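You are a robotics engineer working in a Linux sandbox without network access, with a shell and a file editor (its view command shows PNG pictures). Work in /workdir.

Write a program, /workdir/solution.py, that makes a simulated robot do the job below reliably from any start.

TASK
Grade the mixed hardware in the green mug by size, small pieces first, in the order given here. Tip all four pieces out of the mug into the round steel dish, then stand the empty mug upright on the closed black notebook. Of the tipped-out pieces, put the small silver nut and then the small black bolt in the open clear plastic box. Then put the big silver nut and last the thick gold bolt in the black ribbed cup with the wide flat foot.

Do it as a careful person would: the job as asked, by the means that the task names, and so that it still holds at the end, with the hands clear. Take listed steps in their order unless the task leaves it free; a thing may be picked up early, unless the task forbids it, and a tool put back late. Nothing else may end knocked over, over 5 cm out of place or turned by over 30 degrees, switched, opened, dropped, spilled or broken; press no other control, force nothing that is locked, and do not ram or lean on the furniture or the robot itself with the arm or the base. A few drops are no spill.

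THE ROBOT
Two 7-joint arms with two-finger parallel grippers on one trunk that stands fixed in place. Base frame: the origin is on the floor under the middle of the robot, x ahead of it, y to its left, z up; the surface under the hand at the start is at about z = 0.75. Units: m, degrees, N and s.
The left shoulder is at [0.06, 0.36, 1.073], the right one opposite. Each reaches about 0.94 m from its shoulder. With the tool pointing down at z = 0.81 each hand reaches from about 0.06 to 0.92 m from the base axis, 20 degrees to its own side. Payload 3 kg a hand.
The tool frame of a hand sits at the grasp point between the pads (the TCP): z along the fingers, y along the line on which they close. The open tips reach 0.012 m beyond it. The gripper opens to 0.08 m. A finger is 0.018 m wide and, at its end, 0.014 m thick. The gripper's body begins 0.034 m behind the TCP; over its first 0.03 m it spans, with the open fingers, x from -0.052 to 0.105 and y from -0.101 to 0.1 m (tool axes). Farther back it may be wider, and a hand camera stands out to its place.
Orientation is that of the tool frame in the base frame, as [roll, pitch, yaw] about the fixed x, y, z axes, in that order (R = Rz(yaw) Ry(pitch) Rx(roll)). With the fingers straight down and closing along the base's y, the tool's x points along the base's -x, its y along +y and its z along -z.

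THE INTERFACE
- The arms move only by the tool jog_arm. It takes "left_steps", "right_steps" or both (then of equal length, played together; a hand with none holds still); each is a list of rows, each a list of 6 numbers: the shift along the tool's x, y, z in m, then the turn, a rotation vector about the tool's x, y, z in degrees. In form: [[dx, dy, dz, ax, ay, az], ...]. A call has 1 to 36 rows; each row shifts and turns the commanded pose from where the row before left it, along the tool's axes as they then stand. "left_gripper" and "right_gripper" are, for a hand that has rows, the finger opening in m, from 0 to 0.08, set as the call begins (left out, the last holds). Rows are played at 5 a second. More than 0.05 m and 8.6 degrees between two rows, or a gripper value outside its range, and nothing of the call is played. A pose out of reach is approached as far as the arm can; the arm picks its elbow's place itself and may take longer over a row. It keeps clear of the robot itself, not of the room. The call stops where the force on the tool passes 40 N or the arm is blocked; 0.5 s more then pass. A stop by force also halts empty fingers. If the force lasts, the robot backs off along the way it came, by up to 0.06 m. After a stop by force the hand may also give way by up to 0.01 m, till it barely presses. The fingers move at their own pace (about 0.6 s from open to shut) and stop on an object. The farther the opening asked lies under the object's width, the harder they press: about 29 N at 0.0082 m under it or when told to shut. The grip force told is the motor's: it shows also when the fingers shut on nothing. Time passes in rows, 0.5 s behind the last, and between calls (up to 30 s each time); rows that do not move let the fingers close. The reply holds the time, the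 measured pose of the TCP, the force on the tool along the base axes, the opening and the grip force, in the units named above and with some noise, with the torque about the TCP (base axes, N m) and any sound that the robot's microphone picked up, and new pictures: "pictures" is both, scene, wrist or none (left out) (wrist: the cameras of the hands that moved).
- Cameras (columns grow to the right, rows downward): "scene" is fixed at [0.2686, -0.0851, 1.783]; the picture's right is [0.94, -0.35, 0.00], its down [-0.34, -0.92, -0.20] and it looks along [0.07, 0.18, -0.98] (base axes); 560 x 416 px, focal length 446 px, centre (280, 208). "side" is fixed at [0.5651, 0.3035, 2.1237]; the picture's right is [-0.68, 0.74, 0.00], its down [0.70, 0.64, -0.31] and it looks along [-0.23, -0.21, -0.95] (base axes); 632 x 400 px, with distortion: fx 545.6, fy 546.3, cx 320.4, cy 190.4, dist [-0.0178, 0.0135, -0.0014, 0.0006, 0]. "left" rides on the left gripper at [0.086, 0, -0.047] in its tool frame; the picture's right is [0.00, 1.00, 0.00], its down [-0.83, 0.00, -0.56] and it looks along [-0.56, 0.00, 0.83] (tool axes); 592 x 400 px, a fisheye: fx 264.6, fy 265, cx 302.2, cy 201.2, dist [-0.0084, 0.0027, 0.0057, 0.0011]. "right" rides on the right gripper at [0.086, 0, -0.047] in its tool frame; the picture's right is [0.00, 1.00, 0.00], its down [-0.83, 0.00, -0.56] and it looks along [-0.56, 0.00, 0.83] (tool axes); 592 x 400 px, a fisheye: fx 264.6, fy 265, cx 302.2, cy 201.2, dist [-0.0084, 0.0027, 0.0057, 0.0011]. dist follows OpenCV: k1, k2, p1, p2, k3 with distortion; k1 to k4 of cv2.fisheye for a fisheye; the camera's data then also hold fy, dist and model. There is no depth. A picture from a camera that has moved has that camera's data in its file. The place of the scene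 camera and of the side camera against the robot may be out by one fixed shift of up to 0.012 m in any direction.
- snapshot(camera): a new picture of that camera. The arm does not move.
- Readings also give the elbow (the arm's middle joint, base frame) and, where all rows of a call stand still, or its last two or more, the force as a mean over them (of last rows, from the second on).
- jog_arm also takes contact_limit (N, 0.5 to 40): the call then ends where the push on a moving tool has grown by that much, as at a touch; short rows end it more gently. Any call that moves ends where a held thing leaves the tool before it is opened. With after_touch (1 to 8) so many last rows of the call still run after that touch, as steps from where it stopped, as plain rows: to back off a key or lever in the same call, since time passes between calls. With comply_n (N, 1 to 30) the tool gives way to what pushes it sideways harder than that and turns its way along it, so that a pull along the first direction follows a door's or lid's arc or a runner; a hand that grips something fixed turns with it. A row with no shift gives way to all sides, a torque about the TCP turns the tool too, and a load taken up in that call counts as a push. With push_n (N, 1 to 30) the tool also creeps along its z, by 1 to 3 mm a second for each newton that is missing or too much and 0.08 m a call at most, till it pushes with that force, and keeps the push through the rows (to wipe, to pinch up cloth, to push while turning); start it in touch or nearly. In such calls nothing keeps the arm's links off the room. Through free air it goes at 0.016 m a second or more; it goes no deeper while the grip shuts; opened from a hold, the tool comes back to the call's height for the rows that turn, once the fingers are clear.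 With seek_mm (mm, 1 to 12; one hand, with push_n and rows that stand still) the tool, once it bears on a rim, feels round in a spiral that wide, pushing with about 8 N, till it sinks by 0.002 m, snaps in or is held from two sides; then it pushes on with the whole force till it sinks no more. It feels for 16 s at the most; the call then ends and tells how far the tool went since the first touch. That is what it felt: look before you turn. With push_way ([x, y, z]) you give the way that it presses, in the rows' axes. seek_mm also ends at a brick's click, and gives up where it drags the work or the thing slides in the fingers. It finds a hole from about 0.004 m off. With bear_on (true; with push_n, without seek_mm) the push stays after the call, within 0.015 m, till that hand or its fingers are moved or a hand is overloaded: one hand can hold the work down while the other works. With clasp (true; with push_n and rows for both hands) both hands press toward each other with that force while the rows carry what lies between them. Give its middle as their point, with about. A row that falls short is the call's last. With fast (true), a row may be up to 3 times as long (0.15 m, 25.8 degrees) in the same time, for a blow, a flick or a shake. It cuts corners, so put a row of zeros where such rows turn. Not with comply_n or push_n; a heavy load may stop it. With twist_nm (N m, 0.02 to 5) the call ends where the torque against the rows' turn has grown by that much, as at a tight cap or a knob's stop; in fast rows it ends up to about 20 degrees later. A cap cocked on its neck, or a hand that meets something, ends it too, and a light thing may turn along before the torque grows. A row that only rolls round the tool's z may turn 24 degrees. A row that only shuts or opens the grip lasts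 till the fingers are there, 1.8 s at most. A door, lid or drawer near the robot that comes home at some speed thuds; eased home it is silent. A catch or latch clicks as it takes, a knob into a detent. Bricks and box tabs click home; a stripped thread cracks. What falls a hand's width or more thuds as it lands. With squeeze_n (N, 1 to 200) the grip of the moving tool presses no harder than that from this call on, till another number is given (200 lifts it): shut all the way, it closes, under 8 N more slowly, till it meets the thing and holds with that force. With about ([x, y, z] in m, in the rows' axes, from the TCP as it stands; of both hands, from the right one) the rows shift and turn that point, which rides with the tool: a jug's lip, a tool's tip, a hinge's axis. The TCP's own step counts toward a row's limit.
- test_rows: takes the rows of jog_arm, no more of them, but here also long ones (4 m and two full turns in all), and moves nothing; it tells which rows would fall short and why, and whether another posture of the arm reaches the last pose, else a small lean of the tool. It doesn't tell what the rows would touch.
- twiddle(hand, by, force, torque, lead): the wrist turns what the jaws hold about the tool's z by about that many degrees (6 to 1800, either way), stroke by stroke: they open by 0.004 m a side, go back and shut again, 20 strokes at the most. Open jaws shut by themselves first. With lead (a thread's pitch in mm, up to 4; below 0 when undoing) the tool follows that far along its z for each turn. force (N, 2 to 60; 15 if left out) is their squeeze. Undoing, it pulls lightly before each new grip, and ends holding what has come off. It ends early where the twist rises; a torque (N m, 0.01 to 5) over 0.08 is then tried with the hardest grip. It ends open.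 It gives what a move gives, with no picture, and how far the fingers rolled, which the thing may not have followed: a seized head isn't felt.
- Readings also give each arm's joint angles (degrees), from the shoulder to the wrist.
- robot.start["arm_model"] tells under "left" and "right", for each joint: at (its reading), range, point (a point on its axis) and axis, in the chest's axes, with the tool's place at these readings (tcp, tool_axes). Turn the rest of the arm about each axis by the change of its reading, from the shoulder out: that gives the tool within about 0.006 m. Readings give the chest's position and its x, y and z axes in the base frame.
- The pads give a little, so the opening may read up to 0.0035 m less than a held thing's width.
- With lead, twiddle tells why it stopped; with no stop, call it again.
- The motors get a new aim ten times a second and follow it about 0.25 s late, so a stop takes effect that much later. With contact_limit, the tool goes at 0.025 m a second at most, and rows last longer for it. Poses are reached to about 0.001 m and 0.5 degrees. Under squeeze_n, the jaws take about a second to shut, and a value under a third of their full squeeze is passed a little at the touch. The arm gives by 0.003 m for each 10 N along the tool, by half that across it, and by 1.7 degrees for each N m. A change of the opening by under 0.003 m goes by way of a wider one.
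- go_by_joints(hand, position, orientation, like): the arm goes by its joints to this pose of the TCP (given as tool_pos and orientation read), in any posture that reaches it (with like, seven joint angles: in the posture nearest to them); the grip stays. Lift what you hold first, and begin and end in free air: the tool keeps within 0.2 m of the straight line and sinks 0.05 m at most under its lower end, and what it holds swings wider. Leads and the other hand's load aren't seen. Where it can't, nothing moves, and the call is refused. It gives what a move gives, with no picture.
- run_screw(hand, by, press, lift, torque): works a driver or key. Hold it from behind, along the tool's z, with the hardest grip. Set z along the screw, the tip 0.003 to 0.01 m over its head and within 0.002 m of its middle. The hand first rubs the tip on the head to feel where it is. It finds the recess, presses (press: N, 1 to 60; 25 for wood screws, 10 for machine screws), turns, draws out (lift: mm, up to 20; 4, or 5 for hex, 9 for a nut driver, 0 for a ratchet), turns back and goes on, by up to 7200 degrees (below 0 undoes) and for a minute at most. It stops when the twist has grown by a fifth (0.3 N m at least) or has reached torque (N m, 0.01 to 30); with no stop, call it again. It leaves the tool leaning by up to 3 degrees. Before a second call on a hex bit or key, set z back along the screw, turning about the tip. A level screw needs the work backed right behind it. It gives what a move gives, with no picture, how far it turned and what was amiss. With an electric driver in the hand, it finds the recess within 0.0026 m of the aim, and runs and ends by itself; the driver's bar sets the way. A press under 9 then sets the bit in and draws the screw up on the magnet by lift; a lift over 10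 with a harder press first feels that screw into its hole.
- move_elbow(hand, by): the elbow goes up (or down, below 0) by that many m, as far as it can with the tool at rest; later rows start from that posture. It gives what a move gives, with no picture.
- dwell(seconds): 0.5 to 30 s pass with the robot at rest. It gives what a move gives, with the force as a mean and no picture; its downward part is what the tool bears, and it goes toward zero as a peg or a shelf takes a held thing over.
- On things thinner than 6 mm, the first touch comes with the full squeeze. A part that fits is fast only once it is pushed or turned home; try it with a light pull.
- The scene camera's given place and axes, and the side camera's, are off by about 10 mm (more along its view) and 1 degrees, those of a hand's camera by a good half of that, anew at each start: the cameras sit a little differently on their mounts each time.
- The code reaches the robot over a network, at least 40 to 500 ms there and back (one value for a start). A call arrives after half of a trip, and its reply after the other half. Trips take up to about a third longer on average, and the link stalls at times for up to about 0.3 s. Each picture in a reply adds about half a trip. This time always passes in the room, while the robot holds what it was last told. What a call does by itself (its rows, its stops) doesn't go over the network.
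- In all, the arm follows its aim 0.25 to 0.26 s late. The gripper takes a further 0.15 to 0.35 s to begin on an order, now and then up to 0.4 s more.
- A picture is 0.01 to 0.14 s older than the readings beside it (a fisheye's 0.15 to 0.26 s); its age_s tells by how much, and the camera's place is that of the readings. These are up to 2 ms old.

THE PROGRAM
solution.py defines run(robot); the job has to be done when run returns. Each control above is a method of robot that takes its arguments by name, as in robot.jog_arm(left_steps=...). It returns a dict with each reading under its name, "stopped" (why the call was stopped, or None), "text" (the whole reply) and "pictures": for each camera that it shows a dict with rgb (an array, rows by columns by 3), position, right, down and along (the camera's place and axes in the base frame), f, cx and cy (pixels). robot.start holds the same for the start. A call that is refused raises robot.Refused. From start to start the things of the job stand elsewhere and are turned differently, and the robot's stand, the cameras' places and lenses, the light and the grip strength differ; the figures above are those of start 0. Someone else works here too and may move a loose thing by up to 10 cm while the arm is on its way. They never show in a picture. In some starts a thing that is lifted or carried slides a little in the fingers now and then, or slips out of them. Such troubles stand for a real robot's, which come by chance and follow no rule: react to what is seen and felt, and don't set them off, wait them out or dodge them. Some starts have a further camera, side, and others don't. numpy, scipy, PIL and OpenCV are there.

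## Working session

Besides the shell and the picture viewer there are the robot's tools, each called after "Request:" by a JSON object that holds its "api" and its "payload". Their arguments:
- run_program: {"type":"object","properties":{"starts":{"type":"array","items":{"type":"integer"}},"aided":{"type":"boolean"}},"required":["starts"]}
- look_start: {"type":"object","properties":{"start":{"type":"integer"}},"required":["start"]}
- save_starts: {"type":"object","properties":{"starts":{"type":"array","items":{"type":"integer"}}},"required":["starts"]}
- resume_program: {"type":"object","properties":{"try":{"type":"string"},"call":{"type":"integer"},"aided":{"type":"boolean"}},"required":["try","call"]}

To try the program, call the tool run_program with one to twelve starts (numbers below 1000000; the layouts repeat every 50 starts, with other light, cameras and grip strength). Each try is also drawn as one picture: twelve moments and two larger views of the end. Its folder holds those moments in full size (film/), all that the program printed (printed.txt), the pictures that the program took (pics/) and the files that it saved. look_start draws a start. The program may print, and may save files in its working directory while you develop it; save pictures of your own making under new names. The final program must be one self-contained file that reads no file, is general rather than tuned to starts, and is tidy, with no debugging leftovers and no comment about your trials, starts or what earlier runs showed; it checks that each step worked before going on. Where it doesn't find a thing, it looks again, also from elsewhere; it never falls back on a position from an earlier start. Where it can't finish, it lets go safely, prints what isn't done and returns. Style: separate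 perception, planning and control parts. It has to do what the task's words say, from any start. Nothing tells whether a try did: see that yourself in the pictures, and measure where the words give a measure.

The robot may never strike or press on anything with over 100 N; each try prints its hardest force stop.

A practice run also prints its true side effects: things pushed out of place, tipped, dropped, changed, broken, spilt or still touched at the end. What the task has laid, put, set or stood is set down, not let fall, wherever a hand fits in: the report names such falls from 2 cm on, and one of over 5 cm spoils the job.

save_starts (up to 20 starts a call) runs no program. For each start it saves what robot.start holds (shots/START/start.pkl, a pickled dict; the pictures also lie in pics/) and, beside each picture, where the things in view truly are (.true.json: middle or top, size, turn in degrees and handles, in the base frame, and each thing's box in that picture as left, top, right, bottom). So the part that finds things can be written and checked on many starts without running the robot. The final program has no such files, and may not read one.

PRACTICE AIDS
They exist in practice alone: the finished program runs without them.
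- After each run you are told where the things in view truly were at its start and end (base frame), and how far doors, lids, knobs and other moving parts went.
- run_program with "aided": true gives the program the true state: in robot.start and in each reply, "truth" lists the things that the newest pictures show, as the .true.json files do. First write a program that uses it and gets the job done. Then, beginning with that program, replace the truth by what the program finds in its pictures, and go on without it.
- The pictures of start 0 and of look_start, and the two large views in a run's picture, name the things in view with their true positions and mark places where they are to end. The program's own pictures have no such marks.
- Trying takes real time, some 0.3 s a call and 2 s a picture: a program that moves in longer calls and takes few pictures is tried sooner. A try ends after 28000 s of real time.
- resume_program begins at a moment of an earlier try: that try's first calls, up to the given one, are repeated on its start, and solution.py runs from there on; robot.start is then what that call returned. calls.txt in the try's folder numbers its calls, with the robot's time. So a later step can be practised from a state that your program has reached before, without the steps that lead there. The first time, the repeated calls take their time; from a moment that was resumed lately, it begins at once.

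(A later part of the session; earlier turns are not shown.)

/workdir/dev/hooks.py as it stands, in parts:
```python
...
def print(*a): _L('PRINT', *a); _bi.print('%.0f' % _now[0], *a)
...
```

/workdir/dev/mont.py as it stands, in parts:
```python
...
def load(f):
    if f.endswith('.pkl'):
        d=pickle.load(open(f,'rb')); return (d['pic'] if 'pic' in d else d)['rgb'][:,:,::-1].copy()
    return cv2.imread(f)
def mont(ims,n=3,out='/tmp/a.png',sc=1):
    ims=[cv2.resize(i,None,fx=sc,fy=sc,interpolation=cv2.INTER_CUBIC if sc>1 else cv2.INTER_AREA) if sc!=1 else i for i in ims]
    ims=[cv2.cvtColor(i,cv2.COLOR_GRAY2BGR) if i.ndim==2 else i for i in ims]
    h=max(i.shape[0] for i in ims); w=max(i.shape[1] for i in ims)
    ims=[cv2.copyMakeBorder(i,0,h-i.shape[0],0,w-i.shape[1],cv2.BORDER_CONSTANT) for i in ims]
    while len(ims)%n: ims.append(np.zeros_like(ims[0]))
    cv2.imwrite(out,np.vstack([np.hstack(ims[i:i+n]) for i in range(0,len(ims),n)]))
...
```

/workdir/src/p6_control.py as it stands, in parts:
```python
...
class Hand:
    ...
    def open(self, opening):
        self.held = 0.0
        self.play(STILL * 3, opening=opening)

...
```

Request:
{"api": "run_program", "payload": {"starts": [40,41,42,43,44,45,46,47,48,49]}}

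```text
start 40: the program ran to its end; ended at 510 s after 123 calls; force stops 0; side effects: none; picture: runs/039_start40/film.png
truly, at the start (base frame, m): mug middle [0.35, -0.248, 0.797], turned -90.0 degrees; steel parts dish middle [0.339, -0.018, 0.771], turned 102.0 degrees; notebook middle [0.598, -0.058, 0.756], turned -27.0 degrees; six-millimetre nut middle [0.348, -0.248, 0.759], turned -90.0 degrees; spares box middle [0.303, 0.271, 0.78], turned 54.0 degrees; short five-millimetre bolt middle [0.331, -0.239, 0.76], turned -85.0 degrees; ten-millimetre nut middle [0.346, -0.212, 0.761], turned -90.0 degrees; ribbed end cap middle [0.664, 0.154, 0.762], turned -80.0 degrees; short eight-millimetre bolt middle [0.371, -0.234, 0.762], turned -90.0 degrees; vented controller lid middle [0.559, 0.278, 0.784], turned -61.0 degrees; yellow bolt middle [0.515, -0.29, 0.768], turned -78.0 degrees; yellow nut middle [0.515, -0.29, 0.764], turned -78.0 degrees; black controller box middle [0.566, 0.281, 0.766], turned -69.0 degrees; big silver bolt middle [0.55, -0.35, 0.771], turned -78.0 degrees; big silver nut middle [0.55, -0.35, 0.765], turned -78.0 degrees
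truly, at the end (base frame, m): mug middle [0.588, -0.069, 0.81], turned -132.0 degrees; steel parts dish middle [0.339, -0.018, 0.771], turned 102.0 degrees; notebook middle [0.598, -0.058, 0.756], turned -27.0 degrees; six-millimetre nut middle [0.291, 0.26, 0.756], turned -26.0 degrees; spares box middle [0.303, 0.271, 0.78], turned 54.0 degrees; short five-millimetre bolt middle [0.315, 0.279, 0.757], turned 56.0 degrees; ten-millimetre nut middle [0.662, 0.154, 0.758], turned 101.0 degrees; ribbed end cap middle [0.665, 0.155, 0.762], turned -80.0 degrees; short eight-millimetre bolt middle [0.665, 0.155, 0.766], turned -19.0 degrees; soldering iron middle [0.644, -0.565, 0.793], turned -90.0 degrees; big silver bolt middle [0.55, -0.35, 0.771], turned -78.0 degrees; big silver nut middle [0.55, -0.35, 0.765], turned -78.0 degrees; yellow bolt middle [0.515, -0.29, 0.768], turned -78.0 degrees; yellow nut middle [0.515, -0.29, 0.764], turned -78.0 degrees; green circuit board middle [0.63, -0.45, 0.76], turned -82.0 degrees; soldering iron cord middle [0.581, -0.651, 0.757]
truly, parts that move: controller power button slides from 0 (shut) to 2 (open) mm: -0 at the start, -0 to -0 on the way, -0 at the end
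the small silver nut is not in the clear box: the fingers have missed the small silver nut; trying again

start 41: the program ran to its end; ended at 591 s after 148 calls; force stops 0; side effects: none; picture: runs/039_start41/film.png
truly, at the start (base frame, m): mug middle [0.55, -0.248, 0.797], turned -90.0 degrees; steel parts dish middle [0.548, 0.048, 0.771], turned 6.0 degrees; notebook middle [0.749, -0.14, 0.756], turned -178.0 degrees; spares box middle [0.491, 0.283, 0.78], turned 23.0 degrees; short five-millimetre bolt middle [0.531, -0.239, 0.76], turned -85.0 degrees; ten-millimetre nut middle [0.546, -0.212, 0.761], turned -90.0 degrees; ribbed end cap middle [0.861, 0.045, 0.762], turned -118.0 degrees; short eight-millimetre bolt middle [0.571, -0.234, 0.762], turned -90.0 degrees; vented controller lid middle [0.759, 0.278, 0.784], turned -61.0 degrees; black controller box middle [0.766, 0.281, 0.766], turned -69.0 degrees; yellow bolt middle [0.715, -0.29, 0.768], turned -78.0 degrees; yellow nut middle [0.715, -0.29, 0.764], turned -78.0 degrees
truly, at the end (base frame, m): mug middle [0.734, -0.153, 0.81], turned -137.0 degrees; steel parts dish middle [0.548, 0.048, 0.771], turned 6.0 degrees; notebook middle [0.749, -0.14, 0.756], turned -178.0 degrees; spares box middle [0.491, 0.283, 0.78], turned 23.0 degrees; short five-millimetre bolt middle [0.468, 0.272, 0.757], turned 18.0 degrees; ten-millimetre nut middle [0.86, 0.046, 0.762], turned 164.0 degrees; ribbed end cap middle [0.865, 0.043, 0.762], turned -115.0 degrees; short eight-millimetre bolt middle [0.866, 0.033, 0.759], turned 13.0 degrees
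truly, parts that move: touch pad slides from 0 (shut) to 1 (open) mm: -0 at the start, -0 to -0 on the way, -0 at the end; controller power button slides from 0 (shut) to 2 (open) mm: -0 at the start, -0 to -0 on the way, -0 at the end

start 42: the program ran to its end; ended at 661 s after 184 calls; force stops 1, the hardest at 40 N; side effects: none; picture: runs/039_start42/film.png
truly, at the start (base frame, m): mug middle [0.4, -0.198, 0.797], turned -90.0 degrees; steel parts dish middle [0.394, 0.039, 0.771], turned -102.0 degrees; notebook middle [0.613, 0.026, 0.756], turned -18.0 degrees; six-millimetre nut middle [0.398, -0.198, 0.759], turned -90.0 degrees; spares box middle [0.352, 0.386, 0.78], turned -40.0 degrees; short five-millimetre bolt middle [0.381, -0.189, 0.76], turned -85.0 degrees; ten-millimetre nut middle [0.396, -0.162, 0.761], turned -90.0 degrees; ribbed end cap middle [0.786, 0.267, 0.762], turned -143.0 degrees; short eight-millimetre bolt middle [0.421, -0.184, 0.762], turned -90.0 degrees; yellow bolt middle [0.565, -0.24, 0.768], turned -78.0 degrees; yellow nut middle [0.565, -0.24, 0.764], turned -78.0 degrees; big silver bolt middle [0.6, -0.3, 0.771], turned -78.0 degrees; big silver nut middle [0.6, -0.3, 0.765], turned -78.0 degrees; vented controller lid middle [0.609, 0.328, 0.784], turned -61.0 degrees; black controller box middle [0.616, 0.331, 0.766], turned -69.0 degrees; green circuit board middle [0.68, -0.4, 0.76], turned -82.0 degrees
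truly, at the end (base frame, m): mug middle [0.608, 0.013, 0.81], turned -113.0 degrees; steel parts dish middle [0.394, 0.039, 0.771], turned -102.0 degrees; notebook middle [0.613, 0.026, 0.756], turned -18.0 degrees; spares box middle [0.352, 0.386, 0.78], turned -40.0 degrees; short five-millimetre bolt middle [0.32, 0.397, 0.757], turned 39.0 degrees; ten-millimetre nut middle [0.787, 0.266, 0.758], turned -8.0 degrees; ribbed end cap middle [0.785, 0.267, 0.762], turned -143.0 degrees; short eight-millimetre bolt middle [0.78, 0.272, 0.766], turned -21.0 degrees; soldering iron middle [0.694, -0.515, 0.793], turned -90.0 degrees; vented controller lid middle [0.609, 0.328, 0.784], turned -61.0 degrees; soldering iron cord middle [0.631, -0.601, 0.757]; black controller box middle [0.616, 0.331, 0.766], turned -69.0 degrees; big silver bolt middle [0.6, -0.3, 0.771], turned -78.0 degrees; big silver nut middle [0.6, -0.3, 0.765], turned -78.0 degrees
truly, parts that move: controller power button slides from 0 (shut) to 2 (open) mm: -0 at the start, -0 to -0 on the way, -0 at the end
the small silver nut is not in the clear box: the fingers have missed the thick gold bolt; trying again
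the small silver nut is not in the clear box: the fingers have missed the big silver nut; trying again
the small silver nut is not in the clear box: the fingers have missed the small black bolt; trying again
the small silver nut is not in the clear box: the fingers have missed the thick gold bolt; trying again

start 43: the program ran to its end; ended at 435 s after 112 calls; force stops 0; side effects: none; picture: runs/039_start43/film.png
truly, at the start (base frame, m): mug middle [0.35, -0.248, 0.797], turned -90.0 degrees; steel parts dish middle [0.319, -0.044, 0.771], turned -85.0 degrees; notebook middle [0.56, -0.16, 0.756], turned -90.0 degrees; spares box middle [0.341, 0.266, 0.78], turned -46.0 degrees; ribbed end cap middle [0.708, 0.079, 0.762], turned 151.0 degrees; short eight-millimetre bolt middle [0.371, -0.234, 0.762], turned -90.0 degrees; soldering iron middle [0.644, -0.565, 0.793], turned -90.0 degrees; big silver bolt middle [0.55, -0.35, 0.771], turned -78.0 degrees; big silver nut middle [0.55, -0.35, 0.765], turned -78.0 degrees; green circuit board middle [0.63, -0.45, 0.76], turned -82.0 degrees; yellow bolt middle [0.515, -0.29, 0.768], turned -78.0 degrees; yellow nut middle [0.515, -0.29, 0.764], turned -78.0 degrees; soldering iron rest middle [0.65, -0.565, 0.778], turned -90.0 degrees; soldering iron cord middle [0.581, -0.651, 0.757]; solder reel middle [0.765, -0.49, 0.762], turned -80.0 degrees; soldering station switch middle [0.747, -0.673, 0.781], turned to -11.0 degrees (shut -11.0, open 11.0)
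truly, at the end (base frame, m): mug middle [0.55, -0.172, 0.81], turned -136.0 degrees; steel parts dish middle [0.319, -0.044, 0.771], turned -85.0 degrees; notebook middle [0.56, -0.16, 0.756], turned -90.0 degrees; spares box middle [0.341, 0.266, 0.78], turned -46.0 degrees; ten-millimetre nut middle [0.708, 0.079, 0.762], turned -17.0 degrees; ribbed end cap middle [0.708, 0.08, 0.762], turned 150.0 degrees; short eight-millimetre bolt middle [0.706, 0.094, 0.76], turned -178.0 degrees; soldering iron middle [0.644, -0.565, 0.793], turned -90.0 degrees; big silver bolt middle [0.55, -0.35, 0.771], turned -78.0 degrees; big silver nut middle [0.55, -0.35, 0.765], turned -78.0 degrees; yellow bolt middle [0.515, -0.29, 0.768], turned -78.0 degrees; yellow nut middle [0.515, -0.29, 0.764], turned -78.0 degrees; green circuit board middle [0.63, -0.45, 0.76], turned -82.0 degrees; soldering iron cord middle [0.581, -0.651, 0.757]; vented controller lid middle [0.559, 0.278, 0.784], turned -61.0 degrees; long six-millimetre bolt middle [0.645, 0.463, 0.754], turned 110.0 degrees
truly, parts that move: soldering station switch turns from -11 (shut) to 11 (open) degrees: -11 at the start, -11 to -11 on the way, -11 at the end; touch pad slides from 0 (shut) to 1 (open) mm: -0 at the start, -0 to -0 on the way, -0 at the end; controller power button slides from 0 (shut) to 2 (open) mm: -0 at the start, -0 to -0 on the way, -0 at the end

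start 44: the program ran to its end; ended at 719 s after 197 calls; force stops 0; side effects: none; picture: runs/039_start44/film.png
truly, at the start (base frame, m): mug middle [0.35, -0.198, 0.797], turned -90.0 degrees; steel parts dish middle [0.314, 0.046, 0.771], turned -56.0 degrees; notebook middle [0.602, -0.046, 0.756], turned -153.0 degrees; spares box middle [0.309, 0.488, 0.78], turned -165.0 degrees; short five-millimetre bolt middle [0.331, -0.189, 0.76], turned -85.0 degrees; ten-millimetre nut middle [0.346, -0.162, 0.761], turned -90.0 degrees; ribbed end cap middle [0.61, 0.201, 0.762], turned -148.0 degrees; short eight-millimetre bolt middle [0.371, -0.184, 0.762], turned -90.0 degrees; vented controller lid middle [0.559, 0.328, 0.784], turned -61.0 degrees; black controller box middle [0.566, 0.331, 0.766], turned -69.0 degrees; big silver bolt middle [0.55, -0.3, 0.771], turned -78.0 degrees; big silver nut middle [0.55, -0.3, 0.765], turned -78.0 degrees; yellow bolt middle [0.515, -0.24, 0.768], turned -78.0 degrees; yellow nut middle [0.515, -0.24, 0.764], turned -78.0 degrees; green circuit board middle [0.63, -0.4, 0.76], turned -82.0 degrees; soldering iron middle [0.644, -0.515, 0.793], turned -90.0 degrees
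truly, at the end (base frame, m): mug middle [0.593, -0.059, 0.81], turned -125.0 degrees; steel parts dish middle [0.314, 0.046, 0.771], turned -56.0 degrees; notebook middle [0.602, -0.046, 0.756], turned -153.0 degrees; spares box middle [0.309, 0.488, 0.78], turned -165.0 degrees; ten-millimetre nut middle [0.61, 0.201, 0.758], turned -135.0 degrees; ribbed end cap middle [0.61, 0.201, 0.762], turned -148.0 degrees; short eight-millimetre bolt middle [0.611, 0.2, 0.766], turned 164.0 degrees; soldering iron middle [0.644, -0.515, 0.793], turned -90.0 degrees; vented controller lid middle [0.559, 0.328, 0.784], turned -61.0 degrees; soldering iron cord middle [0.581, -0.601, 0.757]; black controller box middle [0.566, 0.331, 0.766], turned -69.0 degrees; big silver bolt middle [0.55, -0.3, 0.771], turned -78.0 degrees; big silver nut middle [0.55, -0.3, 0.765], turned -78.0 degrees; green circuit board middle [0.63, -0.4, 0.76], turned -82.0 degrees; soldering iron rest middle [0.65, -0.515, 0.778], turned -90.0 degrees; black controller box cord middle [0.667, 0.578, 0.764]
truly, parts that move: touch pad slides from 0 (shut) to 1 (open) mm: -0 at the start, -0 to -0 on the way, -0 at the end; controller power button slides from 0 (shut) to 2 (open) mm: -0 at the start, -0 to -0 on the way, -0 at the end
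the small silver nut is not in the clear box: the fingers have missed the small black bolt; trying again
the small silver nut is not in the clear box: the small silver nut is nowhere to be seen; trying again

start 45: the program ran to its end; ended at 606 s after 171 calls; force stops 0; side effects: none; picture: runs/039_start45/film.png
truly, at the start (base frame, m): mug middle [0.35, -0.198, 0.797], turned -90.0 degrees; steel parts dish middle [0.381, 0.139, 0.771], turned -55.0 degrees; notebook middle [0.636, -0.119, 0.756], turned 1.0 degrees; spares box middle [0.312, 0.409, 0.78], turned 54.0 degrees; short five-millimetre bolt middle [0.331, -0.189, 0.76], turned -85.0 degrees; ten-millimetre nut middle [0.346, -0.162, 0.761], turned -90.0 degrees; ribbed end cap middle [0.701, 0.117, 0.762], turned 141.0 degrees; short eight-millimetre bolt middle [0.371, -0.184, 0.762], turned -90.0 degrees; vented controller lid middle [0.559, 0.328, 0.784], turned -61.0 degrees; black controller box middle [0.566, 0.331, 0.766], turned -69.0 degrees; big silver bolt middle [0.55, -0.3, 0.771], turned -78.0 degrees; big silver nut middle [0.55, -0.3, 0.765], turned -78.0 degrees; yellow bolt middle [0.515, -0.24, 0.768], turned -78.0 degrees; yellow nut middle [0.515, -0.24, 0.764], turned -78.0 degrees; green circuit board middle [0.63, -0.4, 0.76], turned -82.0 degrees; small black pot middle [0.839, 0.123, 0.767], turned -90.0 degrees
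truly, at the end (base frame, m): mug middle [0.625, -0.13, 0.81], turned -135.0 degrees; steel parts dish middle [0.381, 0.139, 0.771], turned -55.0 degrees; notebook middle [0.636, -0.119, 0.756], turned 1.0 degrees; spares box middle [0.312, 0.409, 0.78], turned 54.0 degrees; short five-millimetre bolt middle [0.295, 0.402, 0.757], turned 165.0 degrees; ten-millimetre nut middle [0.702, 0.116, 0.762], turned -21.0 degrees; ribbed end cap middle [0.701, 0.117, 0.762], turned 141.0 degrees; short eight-millimetre bolt middle [0.703, 0.126, 0.759], turned 161.0 degrees; soldering iron middle [0.644, -0.515, 0.793], turned -90.0 degrees; vented controller lid middle [0.559, 0.328, 0.784], turned -61.0 degrees; soldering iron cord middle [0.581, -0.601, 0.757]; black controller box middle [0.566, 0.331, 0.766], turned -69.0 degrees; big silver bolt middle [0.55, -0.3, 0.771], turned -78.0 degrees; big silver nut middle [0.55, -0.3, 0.765], turned -78.0 degrees; green circuit board middle [0.63, -0.4, 0.76], turned -82.0 degrees; soldering iron rest middle [0.65, -0.515, 0.778], turned -90.0 degrees
truly, parts that move: controller power button slides from 0 (shut) to 2 (open) mm: -0 at the start, -0 to -0 on the way, -0 at the end
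the small silver nut is not in the clear box: the fingers have missed the small black bolt; trying again
the small silver nut is not in the clear box: it has slipped from the fingers; trying again

start 46: the program ran to its end; ended at 360 s after 98 calls; force stops 0; side effects: none; picture: runs/039_start46/film.png
truly, at the start (base frame, m): mug middle [0.5, -0.198, 0.797], turned -90.0 degrees; steel parts dish middle [0.51, -0.033, 0.771], turned -81.0 degrees; notebook middle [0.781, -0.1, 0.756], turned 178.0 degrees; spares box middle [0.451, 0.367, 0.78], turned 112.0 degrees; ten-millimetre nut middle [0.496, -0.162, 0.761], turned -90.0 degrees; ribbed end cap middle [0.777, 0.201, 0.762], turned -36.0 degrees; short eight-millimetre bolt middle [0.521, -0.184, 0.762], turned -90.0 degrees; yellow bolt middle [0.665, -0.24, 0.768], turned -78.0 degrees; yellow nut middle [0.665, -0.24, 0.764], turned -78.0 degrees; big silver bolt middle [0.7, -0.3, 0.771], turned -78.0 degrees; big silver nut middle [0.7, -0.3, 0.765], turned -78.0 degrees; vented controller lid middle [0.709, 0.328, 0.784], turned -61.0 degrees; black controller box middle [0.716, 0.331, 0.766], turned -69.0 degrees
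truly, at the end (base frame, m): mug middle [0.763, -0.109, 0.81], turned -141.0 degrees; steel parts dish middle [0.51, -0.033, 0.771], turned -81.0 degrees; notebook middle [0.781, -0.1, 0.756], turned 178.0 degrees; spares box middle [0.451, 0.367, 0.78], turned 112.0 degrees; ten-millimetre nut middle [0.794, 0.2, 0.762], turned -171.0 degrees; ribbed end cap middle [0.778, 0.201, 0.762], turned -36.0 degrees; short eight-millimetre bolt middle [0.772, 0.192, 0.759], turned 139.0 degrees
truly, parts that move: controller power button slides from 0 (shut) to 2 (open) mm: -0 at the start, -0 to -0 on the way, -0 at the end; touch pad slides from 0 (shut) to 1 (open) mm: -0 at the start, -0 to -0 on the way, -0 at the end

start 47: the program ran to its end; ended at 439 s after 112 calls; force stops 0; side effects: none; picture: runs/039_start47/film.png
truly, at the start (base frame, m): mug middle [0.35, -0.248, 0.797], turned -90.0 degrees; steel parts dish middle [0.324, 0.071, 0.771], turned 119.0 degrees; notebook middle [0.589, -0.142, 0.756], turned 80.0 degrees; spares box middle [0.427, 0.46, 0.78], turned 62.0 degrees; short five-millimetre bolt middle [0.331, -0.239, 0.76], turned -85.0 degrees; ten-millimetre nut middle [0.346, -0.212, 0.761], turned -90.0 degrees; ribbed end cap middle [0.749, 0.024, 0.762], turned -141.0 degrees; short eight-millimetre bolt middle [0.371, -0.234, 0.762], turned -90.0 degrees; yellow bolt middle [0.515, -0.29, 0.768], turned -78.0 degrees; yellow nut middle [0.515, -0.29, 0.764], turned -78.0 degrees; big silver bolt middle [0.55, -0.35, 0.771], turned -78.0 degrees; big silver nut middle [0.55, -0.35, 0.765], turned -78.0 degrees; vented controller lid middle [0.559, 0.278, 0.784], turned -61.0 degrees; black controller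 box middle [0.566, 0.281, 0.766], turned -69.0 degrees; small black pot middle [0.84, 0.073, 0.767], turned -90.0 degrees; green circuit board middle [0.63, -0.45, 0.76], turned -82.0 degrees
truly, at the end (base frame, m): mug middle [0.581, -0.155, 0.81], turned -133.0 degrees; steel parts dish middle [0.324, 0.071, 0.771], turned 119.0 degrees; notebook middle [0.589, -0.142, 0.756], turned 80.0 degrees; spares box middle [0.427, 0.46, 0.78], turned 62.0 degrees; short five-millimetre bolt middle [0.408, 0.43, 0.757], turned 146.0 degrees; ten-millimetre nut middle [0.749, 0.03, 0.762], turned 170.0 degrees; ribbed end cap middle [0.749, 0.024, 0.762], turned -141.0 degrees; short eight-millimetre bolt middle [0.744, 0.018, 0.759], turned 162.0 degrees; soldering iron middle [0.644, -0.565, 0.793], turned -90.0 degrees; big silver bolt middle [0.55, -0.35, 0.771], turned -78.0 degrees; big silver nut middle [0.55, -0.35, 0.765], turned -78.0 degrees; yellow bolt middle [0.515, -0.29, 0.768], turned -78.0 degrees; yellow nut middle [0.515, -0.29, 0.764], turned -78.0 degrees; green circuit board middle [0.63, -0.45, 0.76], turned -82.0 degrees; soldering iron cord middle [0.581, -0.651, 0.757]; vented controller lid middle [0.559, 0.278, 0.784], turned -61.0 degrees
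truly, parts that move: touch pad slides from 0 (shut) to 1 (open) mm: -0 at the start, -0 to -0 on the way, -0 at the end; controller power button slides from 0 (shut) to 2 (open) mm: -0 at the start, -0 to -0 on the way, -0 at the end

start 48: the program ran to its end; ended at 377 s after 98 calls; force stops 0; side effects: none; picture: runs/039_start48/film.png
truly, at the start (base frame, m): mug middle [0.4, -0.298, 0.797], turned -90.0 degrees; steel parts dish middle [0.34, -0.098, 0.771], turned -105.0 degrees; notebook middle [0.64, -0.164, 0.756], turned 78.0 degrees; six-millimetre nut middle [0.398, -0.298, 0.759], turned -90.0 degrees; spares box middle [0.356, 0.284, 0.78], turned -16.0 degrees; short five-millimetre bolt middle [0.381, -0.289, 0.76], turned -85.0 degrees; ten-millimetre nut middle [0.396, -0.262, 0.761], turned -90.0 degrees; ribbed end cap middle [0.748, 0.137, 0.762], turned -29.0 degrees; short eight-millimetre bolt middle [0.421, -0.284, 0.762], turned -90.0 degrees; yellow bolt middle [0.565, -0.34, 0.768], turned -78.0 degrees; yellow nut middle [0.565, -0.34, 0.764], turned -78.0 degrees; big silver bolt middle [0.6, -0.4, 0.771], turned -78.0 degrees; big silver nut middle [0.6, -0.4, 0.765], turned -78.0 degrees; green circuit board middle [0.68, -0.5, 0.76], turned -82.0 degrees; vented controller lid middle [0.609, 0.228, 0.784], turned -61.0 degrees; soldering iron middle [0.694, -0.615, 0.793], turned -90.0 degrees
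truly, at the end (base frame, m): mug middle [0.629, -0.175, 0.81], turned -138.0 degrees; steel parts dish middle [0.34, -0.098, 0.771], turned -105.0 degrees; notebook middle [0.64, -0.164, 0.756], turned 78.0 degrees; spares box middle [0.356, 0.284, 0.78], turned -16.0 degrees; short five-millimetre bolt middle [0.325, 0.299, 0.757], turned -19.0 degrees; ten-millimetre nut middle [0.749, 0.141, 0.762], turned 11.0 degrees; ribbed end cap middle [0.748, 0.137, 0.762], turned -28.0 degrees; short eight-millimetre bolt middle [0.747, 0.131, 0.759], turned -178.0 degrees; big silver bolt middle [0.6, -0.4, 0.771], turned -78.0 degrees; big silver nut middle [0.6, -0.4, 0.765], turned -78.0 degrees; yellow bolt middle [0.565, -0.34, 0.768], turned -78.0 degrees; soldering iron middle [0.694, -0.615, 0.793], turned -90.0 degrees; green circuit board middle [0.68, -0.5, 0.76], turned -82.0 degrees
truly, parts that move: controller power button slides from 0 (shut) to 2 (open) mm: -0 at the start, -0 to -0 on the way, -0 at the end

start 49: the program ran to its end; ended at 490 s after 119 calls; force stops 0; side effects: ribbed cap was pushed out of place; picture: runs/039_start49/film.png
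truly, at the start (base frame, m): mug middle [0.35, -0.248, 0.797], turned -90.0 degrees; steel parts dish middle [0.366, 0.164, 0.771], turned 153.0 degrees; notebook middle [0.59, -0.146, 0.756], turned -99.0 degrees; spares box middle [0.304, 0.393, 0.78], turned -68.0 degrees; short five-millimetre bolt middle [0.331, -0.239, 0.76], turned -85.0 degrees; ten-millimetre nut middle [0.346, -0.212, 0.761], turned -90.0 degrees; ribbed end cap middle [0.629, 0.02, 0.762], turned 121.0 degrees; short eight-millimetre bolt middle [0.371, -0.234, 0.762], turned -90.0 degrees; big silver bolt middle [0.55, -0.35, 0.771], turned -78.0 degrees; big silver nut middle [0.55, -0.35, 0.765], turned -78.0 degrees; vented controller lid middle [0.559, 0.278, 0.784], turned -61.0 degrees; yellow bolt middle [0.515, -0.29, 0.768], turned -78.0 degrees; yellow nut middle [0.515, -0.29, 0.764], turned -78.0 degrees; green circuit board middle [0.63, -0.45, 0.76], turned -82.0 degrees; black controller box middle [0.566, 0.281, 0.766], turned -69.0 degrees; soldering iron middle [0.644, -0.565, 0.793], turned -90.0 degrees
truly, at the end (base frame, m): mug middle [0.58, -0.158, 0.81], turned -138.0 degrees; steel parts dish middle [0.366, 0.164, 0.771], turned 153.0 degrees; notebook middle [0.59, -0.146, 0.756], turned -99.0 degrees; spares box middle [0.304, 0.393, 0.78], turned -68.0 degrees; ten-millimetre nut middle [0.527, -0.003, 0.758], turned -19.0 degrees; ribbed end cap middle [0.543, -0.006, 0.762], turned 110.0 degrees; short eight-millimetre bolt middle [0.546, -0.01, 0.759], turned -82.0 degrees; soldering iron middle [0.644, -0.565, 0.793], turned -90.0 degrees; big silver bolt middle [0.55, -0.35, 0.771], turned -78.0 degrees; big silver nut middle [0.55, -0.35,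 0.765], turned -78.0 degrees; yellow bolt middle [0.515, -0.29, 0.768], turned -78.0 degrees; yellow nut middle [0.515, -0.29, 0.764], turned -78.0 degrees; green circuit board middle [0.63, -0.45, 0.76], turned -82.0 degrees; soldering iron cord middle [0.581, -0.651, 0.757]; vented controller lid middle [0.559, 0.278, 0.784], turned -61.0 degrees; long six-millimetre bolt middle [0.646, 0.462, 0.754], turned 110.0 degrees
truly, parts that move: controller power button slides from 0 (shut) to 2 (open) mm: -0 at the start, -0 to -0 on the way, -0 at the end
```

```bash
cd /workdir
ls runs/039_start43 runs/039_start43/pics | head -20; ls runs/039_start43/pics | wc -l; cat $(ls runs/039_start43/pics/*.json | tail -1) | cut -c1-700; sed -n 1,3p runs/039_start49/calls.txt
```

```text
runs/039_start43:
calls.txt
film
film.png
pics
printed.txt
solution.py

runs/039_start43/pics:
000_left.json
000_left.png
000_right.json
000_right.png
000_scene.json
000_scene.png
000_side.json
000_side.png
001_left.json
001_left.png
001_right.json
144
{"position": [0.7456, 0.0889, 0.8723], "right": [0.2363, -0.9717, -0.0005], "down": [-0.8867, -0.2158, 0.4089], "along": [-0.3974, -0.0962, -0.9126], "f": 264.6, "cx": 302.2, "cy": 201.2, "fy": 265.0, "dist": [-0.0084, 0.0027, 0.0057, 0.0011], "model": "fisheye", "age_s": 0.193}
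1 2.2 s jog_arm
2 5.4 s jog_arm
3 8.9 s jog_arm
```

View /workdir/runs/039_start49/film.png

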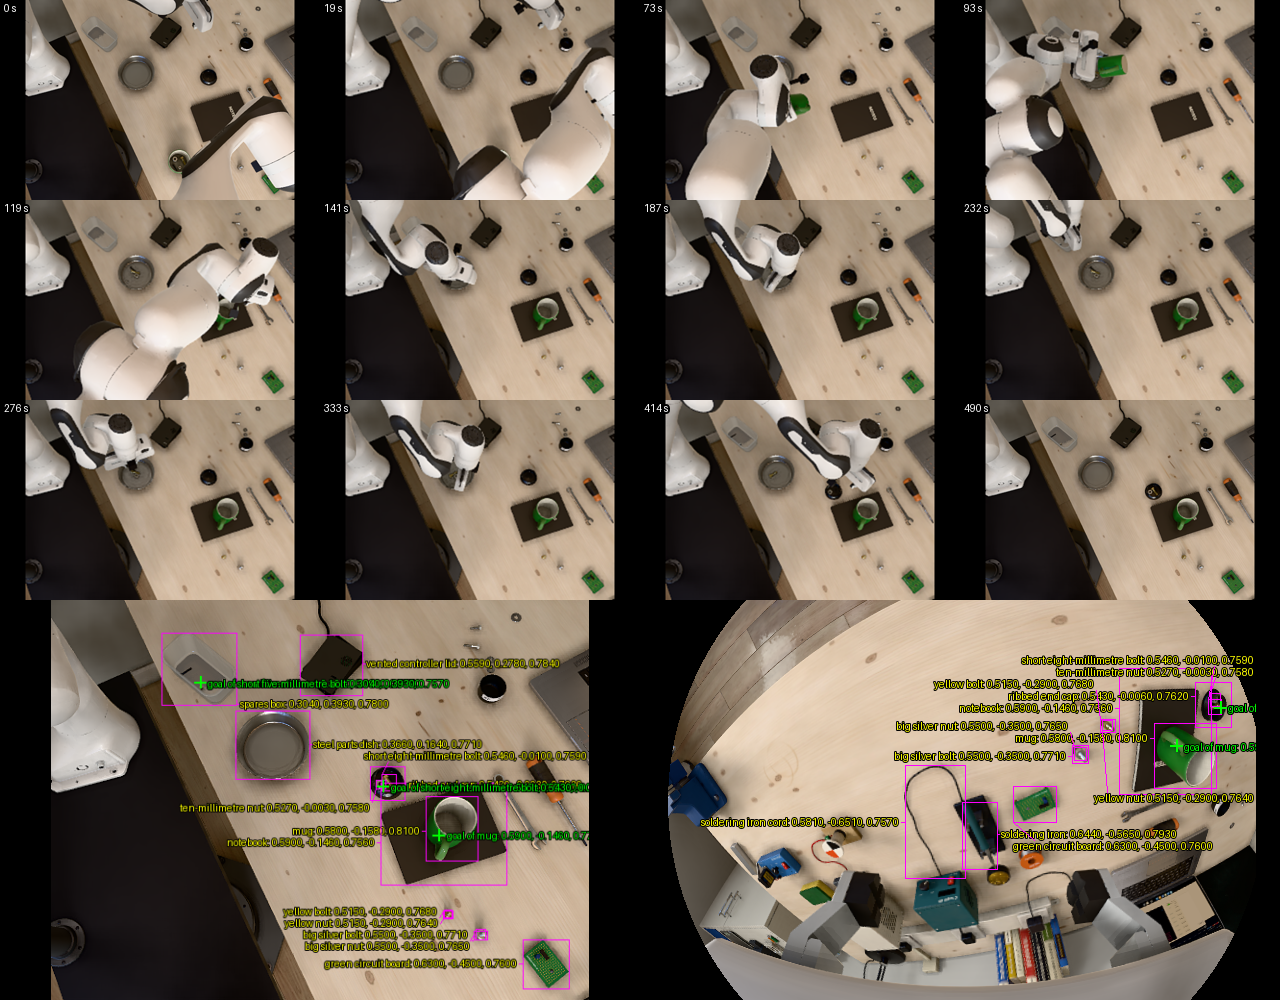

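```bash
cd /workdir && python3 - <<'EOF'
import glob,json,re,cv2,sys,numpy as np
sys.path.insert(0,'dev'); from mont import mont
T={int(l.split()[0]):l.split()[1]+' '+l.split()[3] for l in open('runs/039_start49/calls.txt') if l[0].isdigit()}
print([ (k,v) for k,v in T.items() if 84<=k<=104])
fs=sorted(glob.glob('runs/039_start49/pics/*_left.json'))
ims=[]
for f in fs:
    d=json.load(open(f)); n=int(f.split('/')[-1][:3])
    if d['position'][0]>0.47 and n>20:
        print(n,np.round(d['position'],3).tolist(),end='; ')
        im=cv2.imread(f[:-4]+'png'); cv2.putText(im,str(n),(10,40),0,1.2,(0,255,255),2); ims.append(im)
mont(ims[:9],3,sc=0.75)
EOF
```

```text
[(84, '351.5 jog_arm'), (85, '353.0 jog_arm'), (86, '357.5 jog_arm'), (87, '366.3 jog_arm'), (88, '368.6 jog_arm'), (89, '370.3 jog_arm'), (90, '371.6 jog_arm'), (91, '375.8 jog_arm'), (92, '380.5 jog_arm'), (93, '385.2 jog_arm'), (94, '389.1 jog_arm'), (95, '392.1 jog_arm'), (96, '396.1 jog_arm'), (97, '401.7 jog_arm'), (98, '404.7 jog_arm'), (99, '409.4 jog_arm'), (100, '414.1 jog_arm'), (101, '419.0 jog_arm'), (102, '422.7 jog_arm'), (103, '426.3 jog_arm'), (104, '430.0 jog_arm')]
116 [0.599, 0.061, 0.911]; 117 [0.611, 0.097, 0.856]; 122 [0.669, 0.036, 0.924]; 123 [0.619, 0.06, 0.897]; 124 [0.593, 0.014, 0.885]; 125 [0.599, 0.061, 0.917]; 126 [0.523, 0.037, 0.908]; 129 [0.59, 0.069, 0.91]; 130 [0.578, 0.019, 0.941]; 131 [0.526, 0.028, 0.898]; 132 [0.508, -0.018, 0.918]; 145 [0.519, 0.037, 0.908]; 146 [0.534, 0.077, 0.85]; 151 [0.582, 0.005, 0.912]; 152 [0.537, 0.031, 0.901]; 153 [0.506, -0.004, 0.945]; 
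```

View /tmp/a.png

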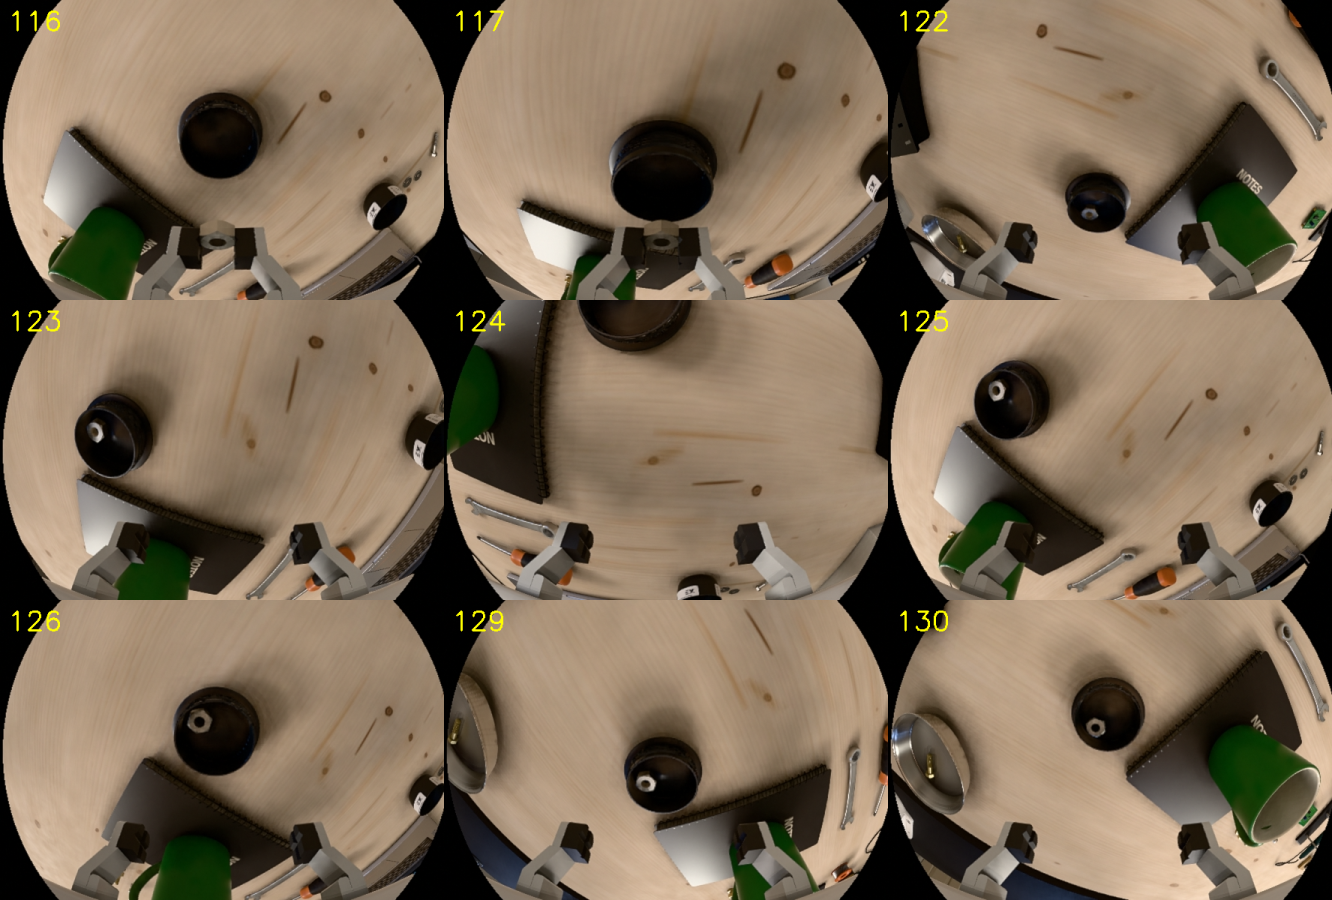

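```bash
cd /workdir; md5sum solution.py /tmp/final_039.py; ls runs | tail -15; cat runs/039_start49/calls.txt | sed -n 75,100p | cut -c1-260
```

```text
6daf5fe1d8dbdef55951413da417fb0a  solution.py
6daf5fe1d8dbdef55951413da417fb0a  /tmp/final_039.py
036_start362
036_start376
036_start426
037_start376
038_start310
039_start40
039_start41
039_start42
039_start43
039_start44
039_start45
039_start46
039_start47
039_start48
039_start49
75 313.8 s jog_arm
76 322.2 s jog_arm
77 325.9 s jog_arm
78 329.5 s jog_arm
79 333.2 s jog_arm
80 336.9 s jog_arm
81 344.9 s jog_arm
82 347.2 s jog_arm
83 349.2 s jog_arm
84 351.5 s jog_arm
85 353.0 s jog_arm
86 357.5 s jog_arm
87 366.3 s jog_arm
88 368.6 s jog_arm
89 370.3 s jog_arm
90 371.6 s jog_arm
91 375.8 s jog_arm
92 380.5 s jog_arm
93 385.2 s jog_arm
94 389.1 s jog_arm
95 392.1 s jog_arm
96 396.1 s jog_arm
97 401.7 s jog_arm
98 404.7 s jog_arm
99 409.4 s jog_arm
100 414.1 s jog_arm
```

```bash
cd /workdir; wc -l src/*; cat src/p6*.py
```

```text
   71 src/p0_base.py
   98 src/p1_view.py
   74 src/p2_mount.py
  239 src/p3_things.py
  274 src/p4_pieces.py
  353 src/p5_plan.py
  145 src/p6_control.py
  514 src/p7_job.py
 1768 total
# ======================================================================================
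# Control
# ======================================================================================

STILL = [[0.0] * 6]
MOST_ROWS = 36
STEP, SWING = 0.045, 8.0        # the longest shift and turn of a row


class Unfinished(Exception):
    """A step of the job cannot be done."""


class Setback(Exception):
    """An attempt has failed in a way that a fresh look may mend."""


class Unreached(Setback):
    """The arm has fallen short of a pose."""


class Slipped(Setback):
    """The hand has lost what it held."""


def rows_through(start, poses, step=STEP, swing=SWING, least=1):
    """Rows for jog_arm that lead from start through these poses."""
    rows, (place, axes) = [], start
    for goal, goal_axes in poses:
        rotation = Rotation.from_matrix(axes.T @ goal_axes).as_rotvec(degrees=True)
        count = max(least, int(np.ceil(max(np.linalg.norm(goal - place) / step, np.linalg.norm(rotation) / swing))))
        for _ in range(count):
            rows.append(np.r_[(goal - place) @ axes / count, rotation / count].tolist())
            axes = axes @ Rotation.from_rotvec(rotation / count, degrees=True).as_matrix()
        place = goal
    return rows


class Hand:
    """One arm with its gripper and camera. Every move is reckoned from the measured pose."""

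    def __init__(self, robot, side):
        self.robot, self.side = robot, side
        self.reach = Reach([0.06, 0.36 if side == "left" else -0.36, 1.073])
        self.mount = np.zeros(6)
        self.held = 0.0         # the width of what the fingers hold
        self.read(robot.start)
        self.easy_joints = self.joints
        self.shoulder_range = robot.start["arm_model"][side]["range"][0]

    def read(self, reply):
        self.reply = reply
        self.pose = tool_pose(reply, self.side)
        self.width = reply[self.side + "_width"]
        self.joints = reply[self.side + "_joint angles"]

    def view(self):
        return View(self.reply, self.side, self.mount)

    def raised(self, rise):
        return self.pose[0] + rise * UP, self.pose[1]

    def miss(self, pose):
        """How far the tool is from a pose, with a degree counted as 1.5 mm."""
        return max(np.linalg.norm(self.pose[0] - pose[0]), 0.0015 * angle_between(self.pose[1], pose[1]))

    def play(self, rows, opening=None, picture=False, **options):
        """Plays any number of rows and tells whether they were stopped."""
        if opening is not None:
            options[self.side + "_gripper"] = float(np.clip(opening, 0, FULL_OPEN))
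        for first in range(0, len(rows), MOST_ROWS):
            if picture and first + MOST_ROWS >= len(rows):
                options["pictures"] = "wrist"
            self.read(self.robot.jog_arm(**{self.side + "_steps": rows[first:first + MOST_ROWS]}, **options))
            stopped = self.reply["stopped"]
            if self.held and (self.width < 0.3 * self.held or "left the tool" in (stopped or "")):
                self.held = 0.0
                self.play(STILL)
                raise Slipped("it has slipped from the fingers")
            if stopped:
                return True
        return False

    def move(self, poses, step=STEP, swing=SWING, rest=0, within=0.008, **options):
        """Moves through poses in free air, and checks that the last is reached."""
        if self.play(rows_through(self.pose, poses, step, swing) + STILL * rest, **options):
            self.play(rows_through(self.pose, [self.raised(0.02)]))
            raise Setback("the arm was stopped")
        if self.miss(poses[-1]) > within:
            self.play(STILL * 3)
        if self.miss(poses[-1]) > within:
            self.play(rows_through(poses[-1], [self.pose]))
            raise Unreached("the arm has fallen short")

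    def look(self, poses, **options):
        self.move(poses, rest=3, picture=True, **options)
        return self.view()

    def feel(self, pose, slow, step=0.002, limit=3.0):
        """Goes down to a pose, with short rows over the last slow part, and stops at a touch.
        Tells how far above the pose it has ended."""
        near = pose[0] + min(slow, self.pose[0][2] - pose[0][2]) * UP, pose[1]
        self.play(rows_through(self.pose, [near], 0.005) + rows_through(near, [pose], step), contact_limit=limit)
        return self.pose[0][2] - pose[0][2]

    def shut(self, squeeze, least, most):
        """Shuts the fingers and tells whether they hold something of the expected width."""
        jammed = self.play(STILL * 3, opening=0.0, squeeze_n=squeeze)
        self.held = self.width if least < self.width < most and not jammed else 0.0
        return bool(self.held)

    def open(self, opening):
        self.held = 0.0
        self.play(STILL * 3, opening=opening)

    @property
    def wound_up(self):
        """Whether the shoulder has swung round to near the end of its range."""
        return not self.shoulder_range[0] + 28 < self.joints[0] < self.shoulder_range[1] - 28

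    def unwind(self):
        """Brings the arm back to an easy posture, well above the table."""
        place = at(self.reach.shoulder + 0.42 * heading(self.reach.bearing(self.pose[0])), 1.0)
        self.play(rows_through(self.pose, [self.raised(max(0.95 - self.pose[0][2], 0.0))]))
        try:
            self.read(self.robot.go_by_joints(hand=self.side, position=place.tolist(), like=self.easy_joints,
                                              orientation=[180.0, 0.0, float(wrap(self.reach.bearing(place) + 180))]))
        except self.robot.Refused:
            pass


def look_with_both(hands, poses):
    """Moves the hands together and gives their views."""
    count = max(len(rows_through(hand.pose, [pose])) for hand, pose in zip(hands, poses))
    rows = [rows_through(hand.pose, [pose], least=count) + STILL * 3 for hand, pose in zip(hands, poses)]
    for first in range(0, count + 3, MOST_ROWS):
        steps = {hand.side + "_steps": own[first:first + MOST_ROWS] for hand, own in zip(hands, rows)}
        reply = hands[0].robot.jog_arm(**steps, pictures="wrist")
        for hand in hands:
            hand.read(reply)
        if reply["stopped"]:
            break
    return [hand.view() for hand in hands]
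```

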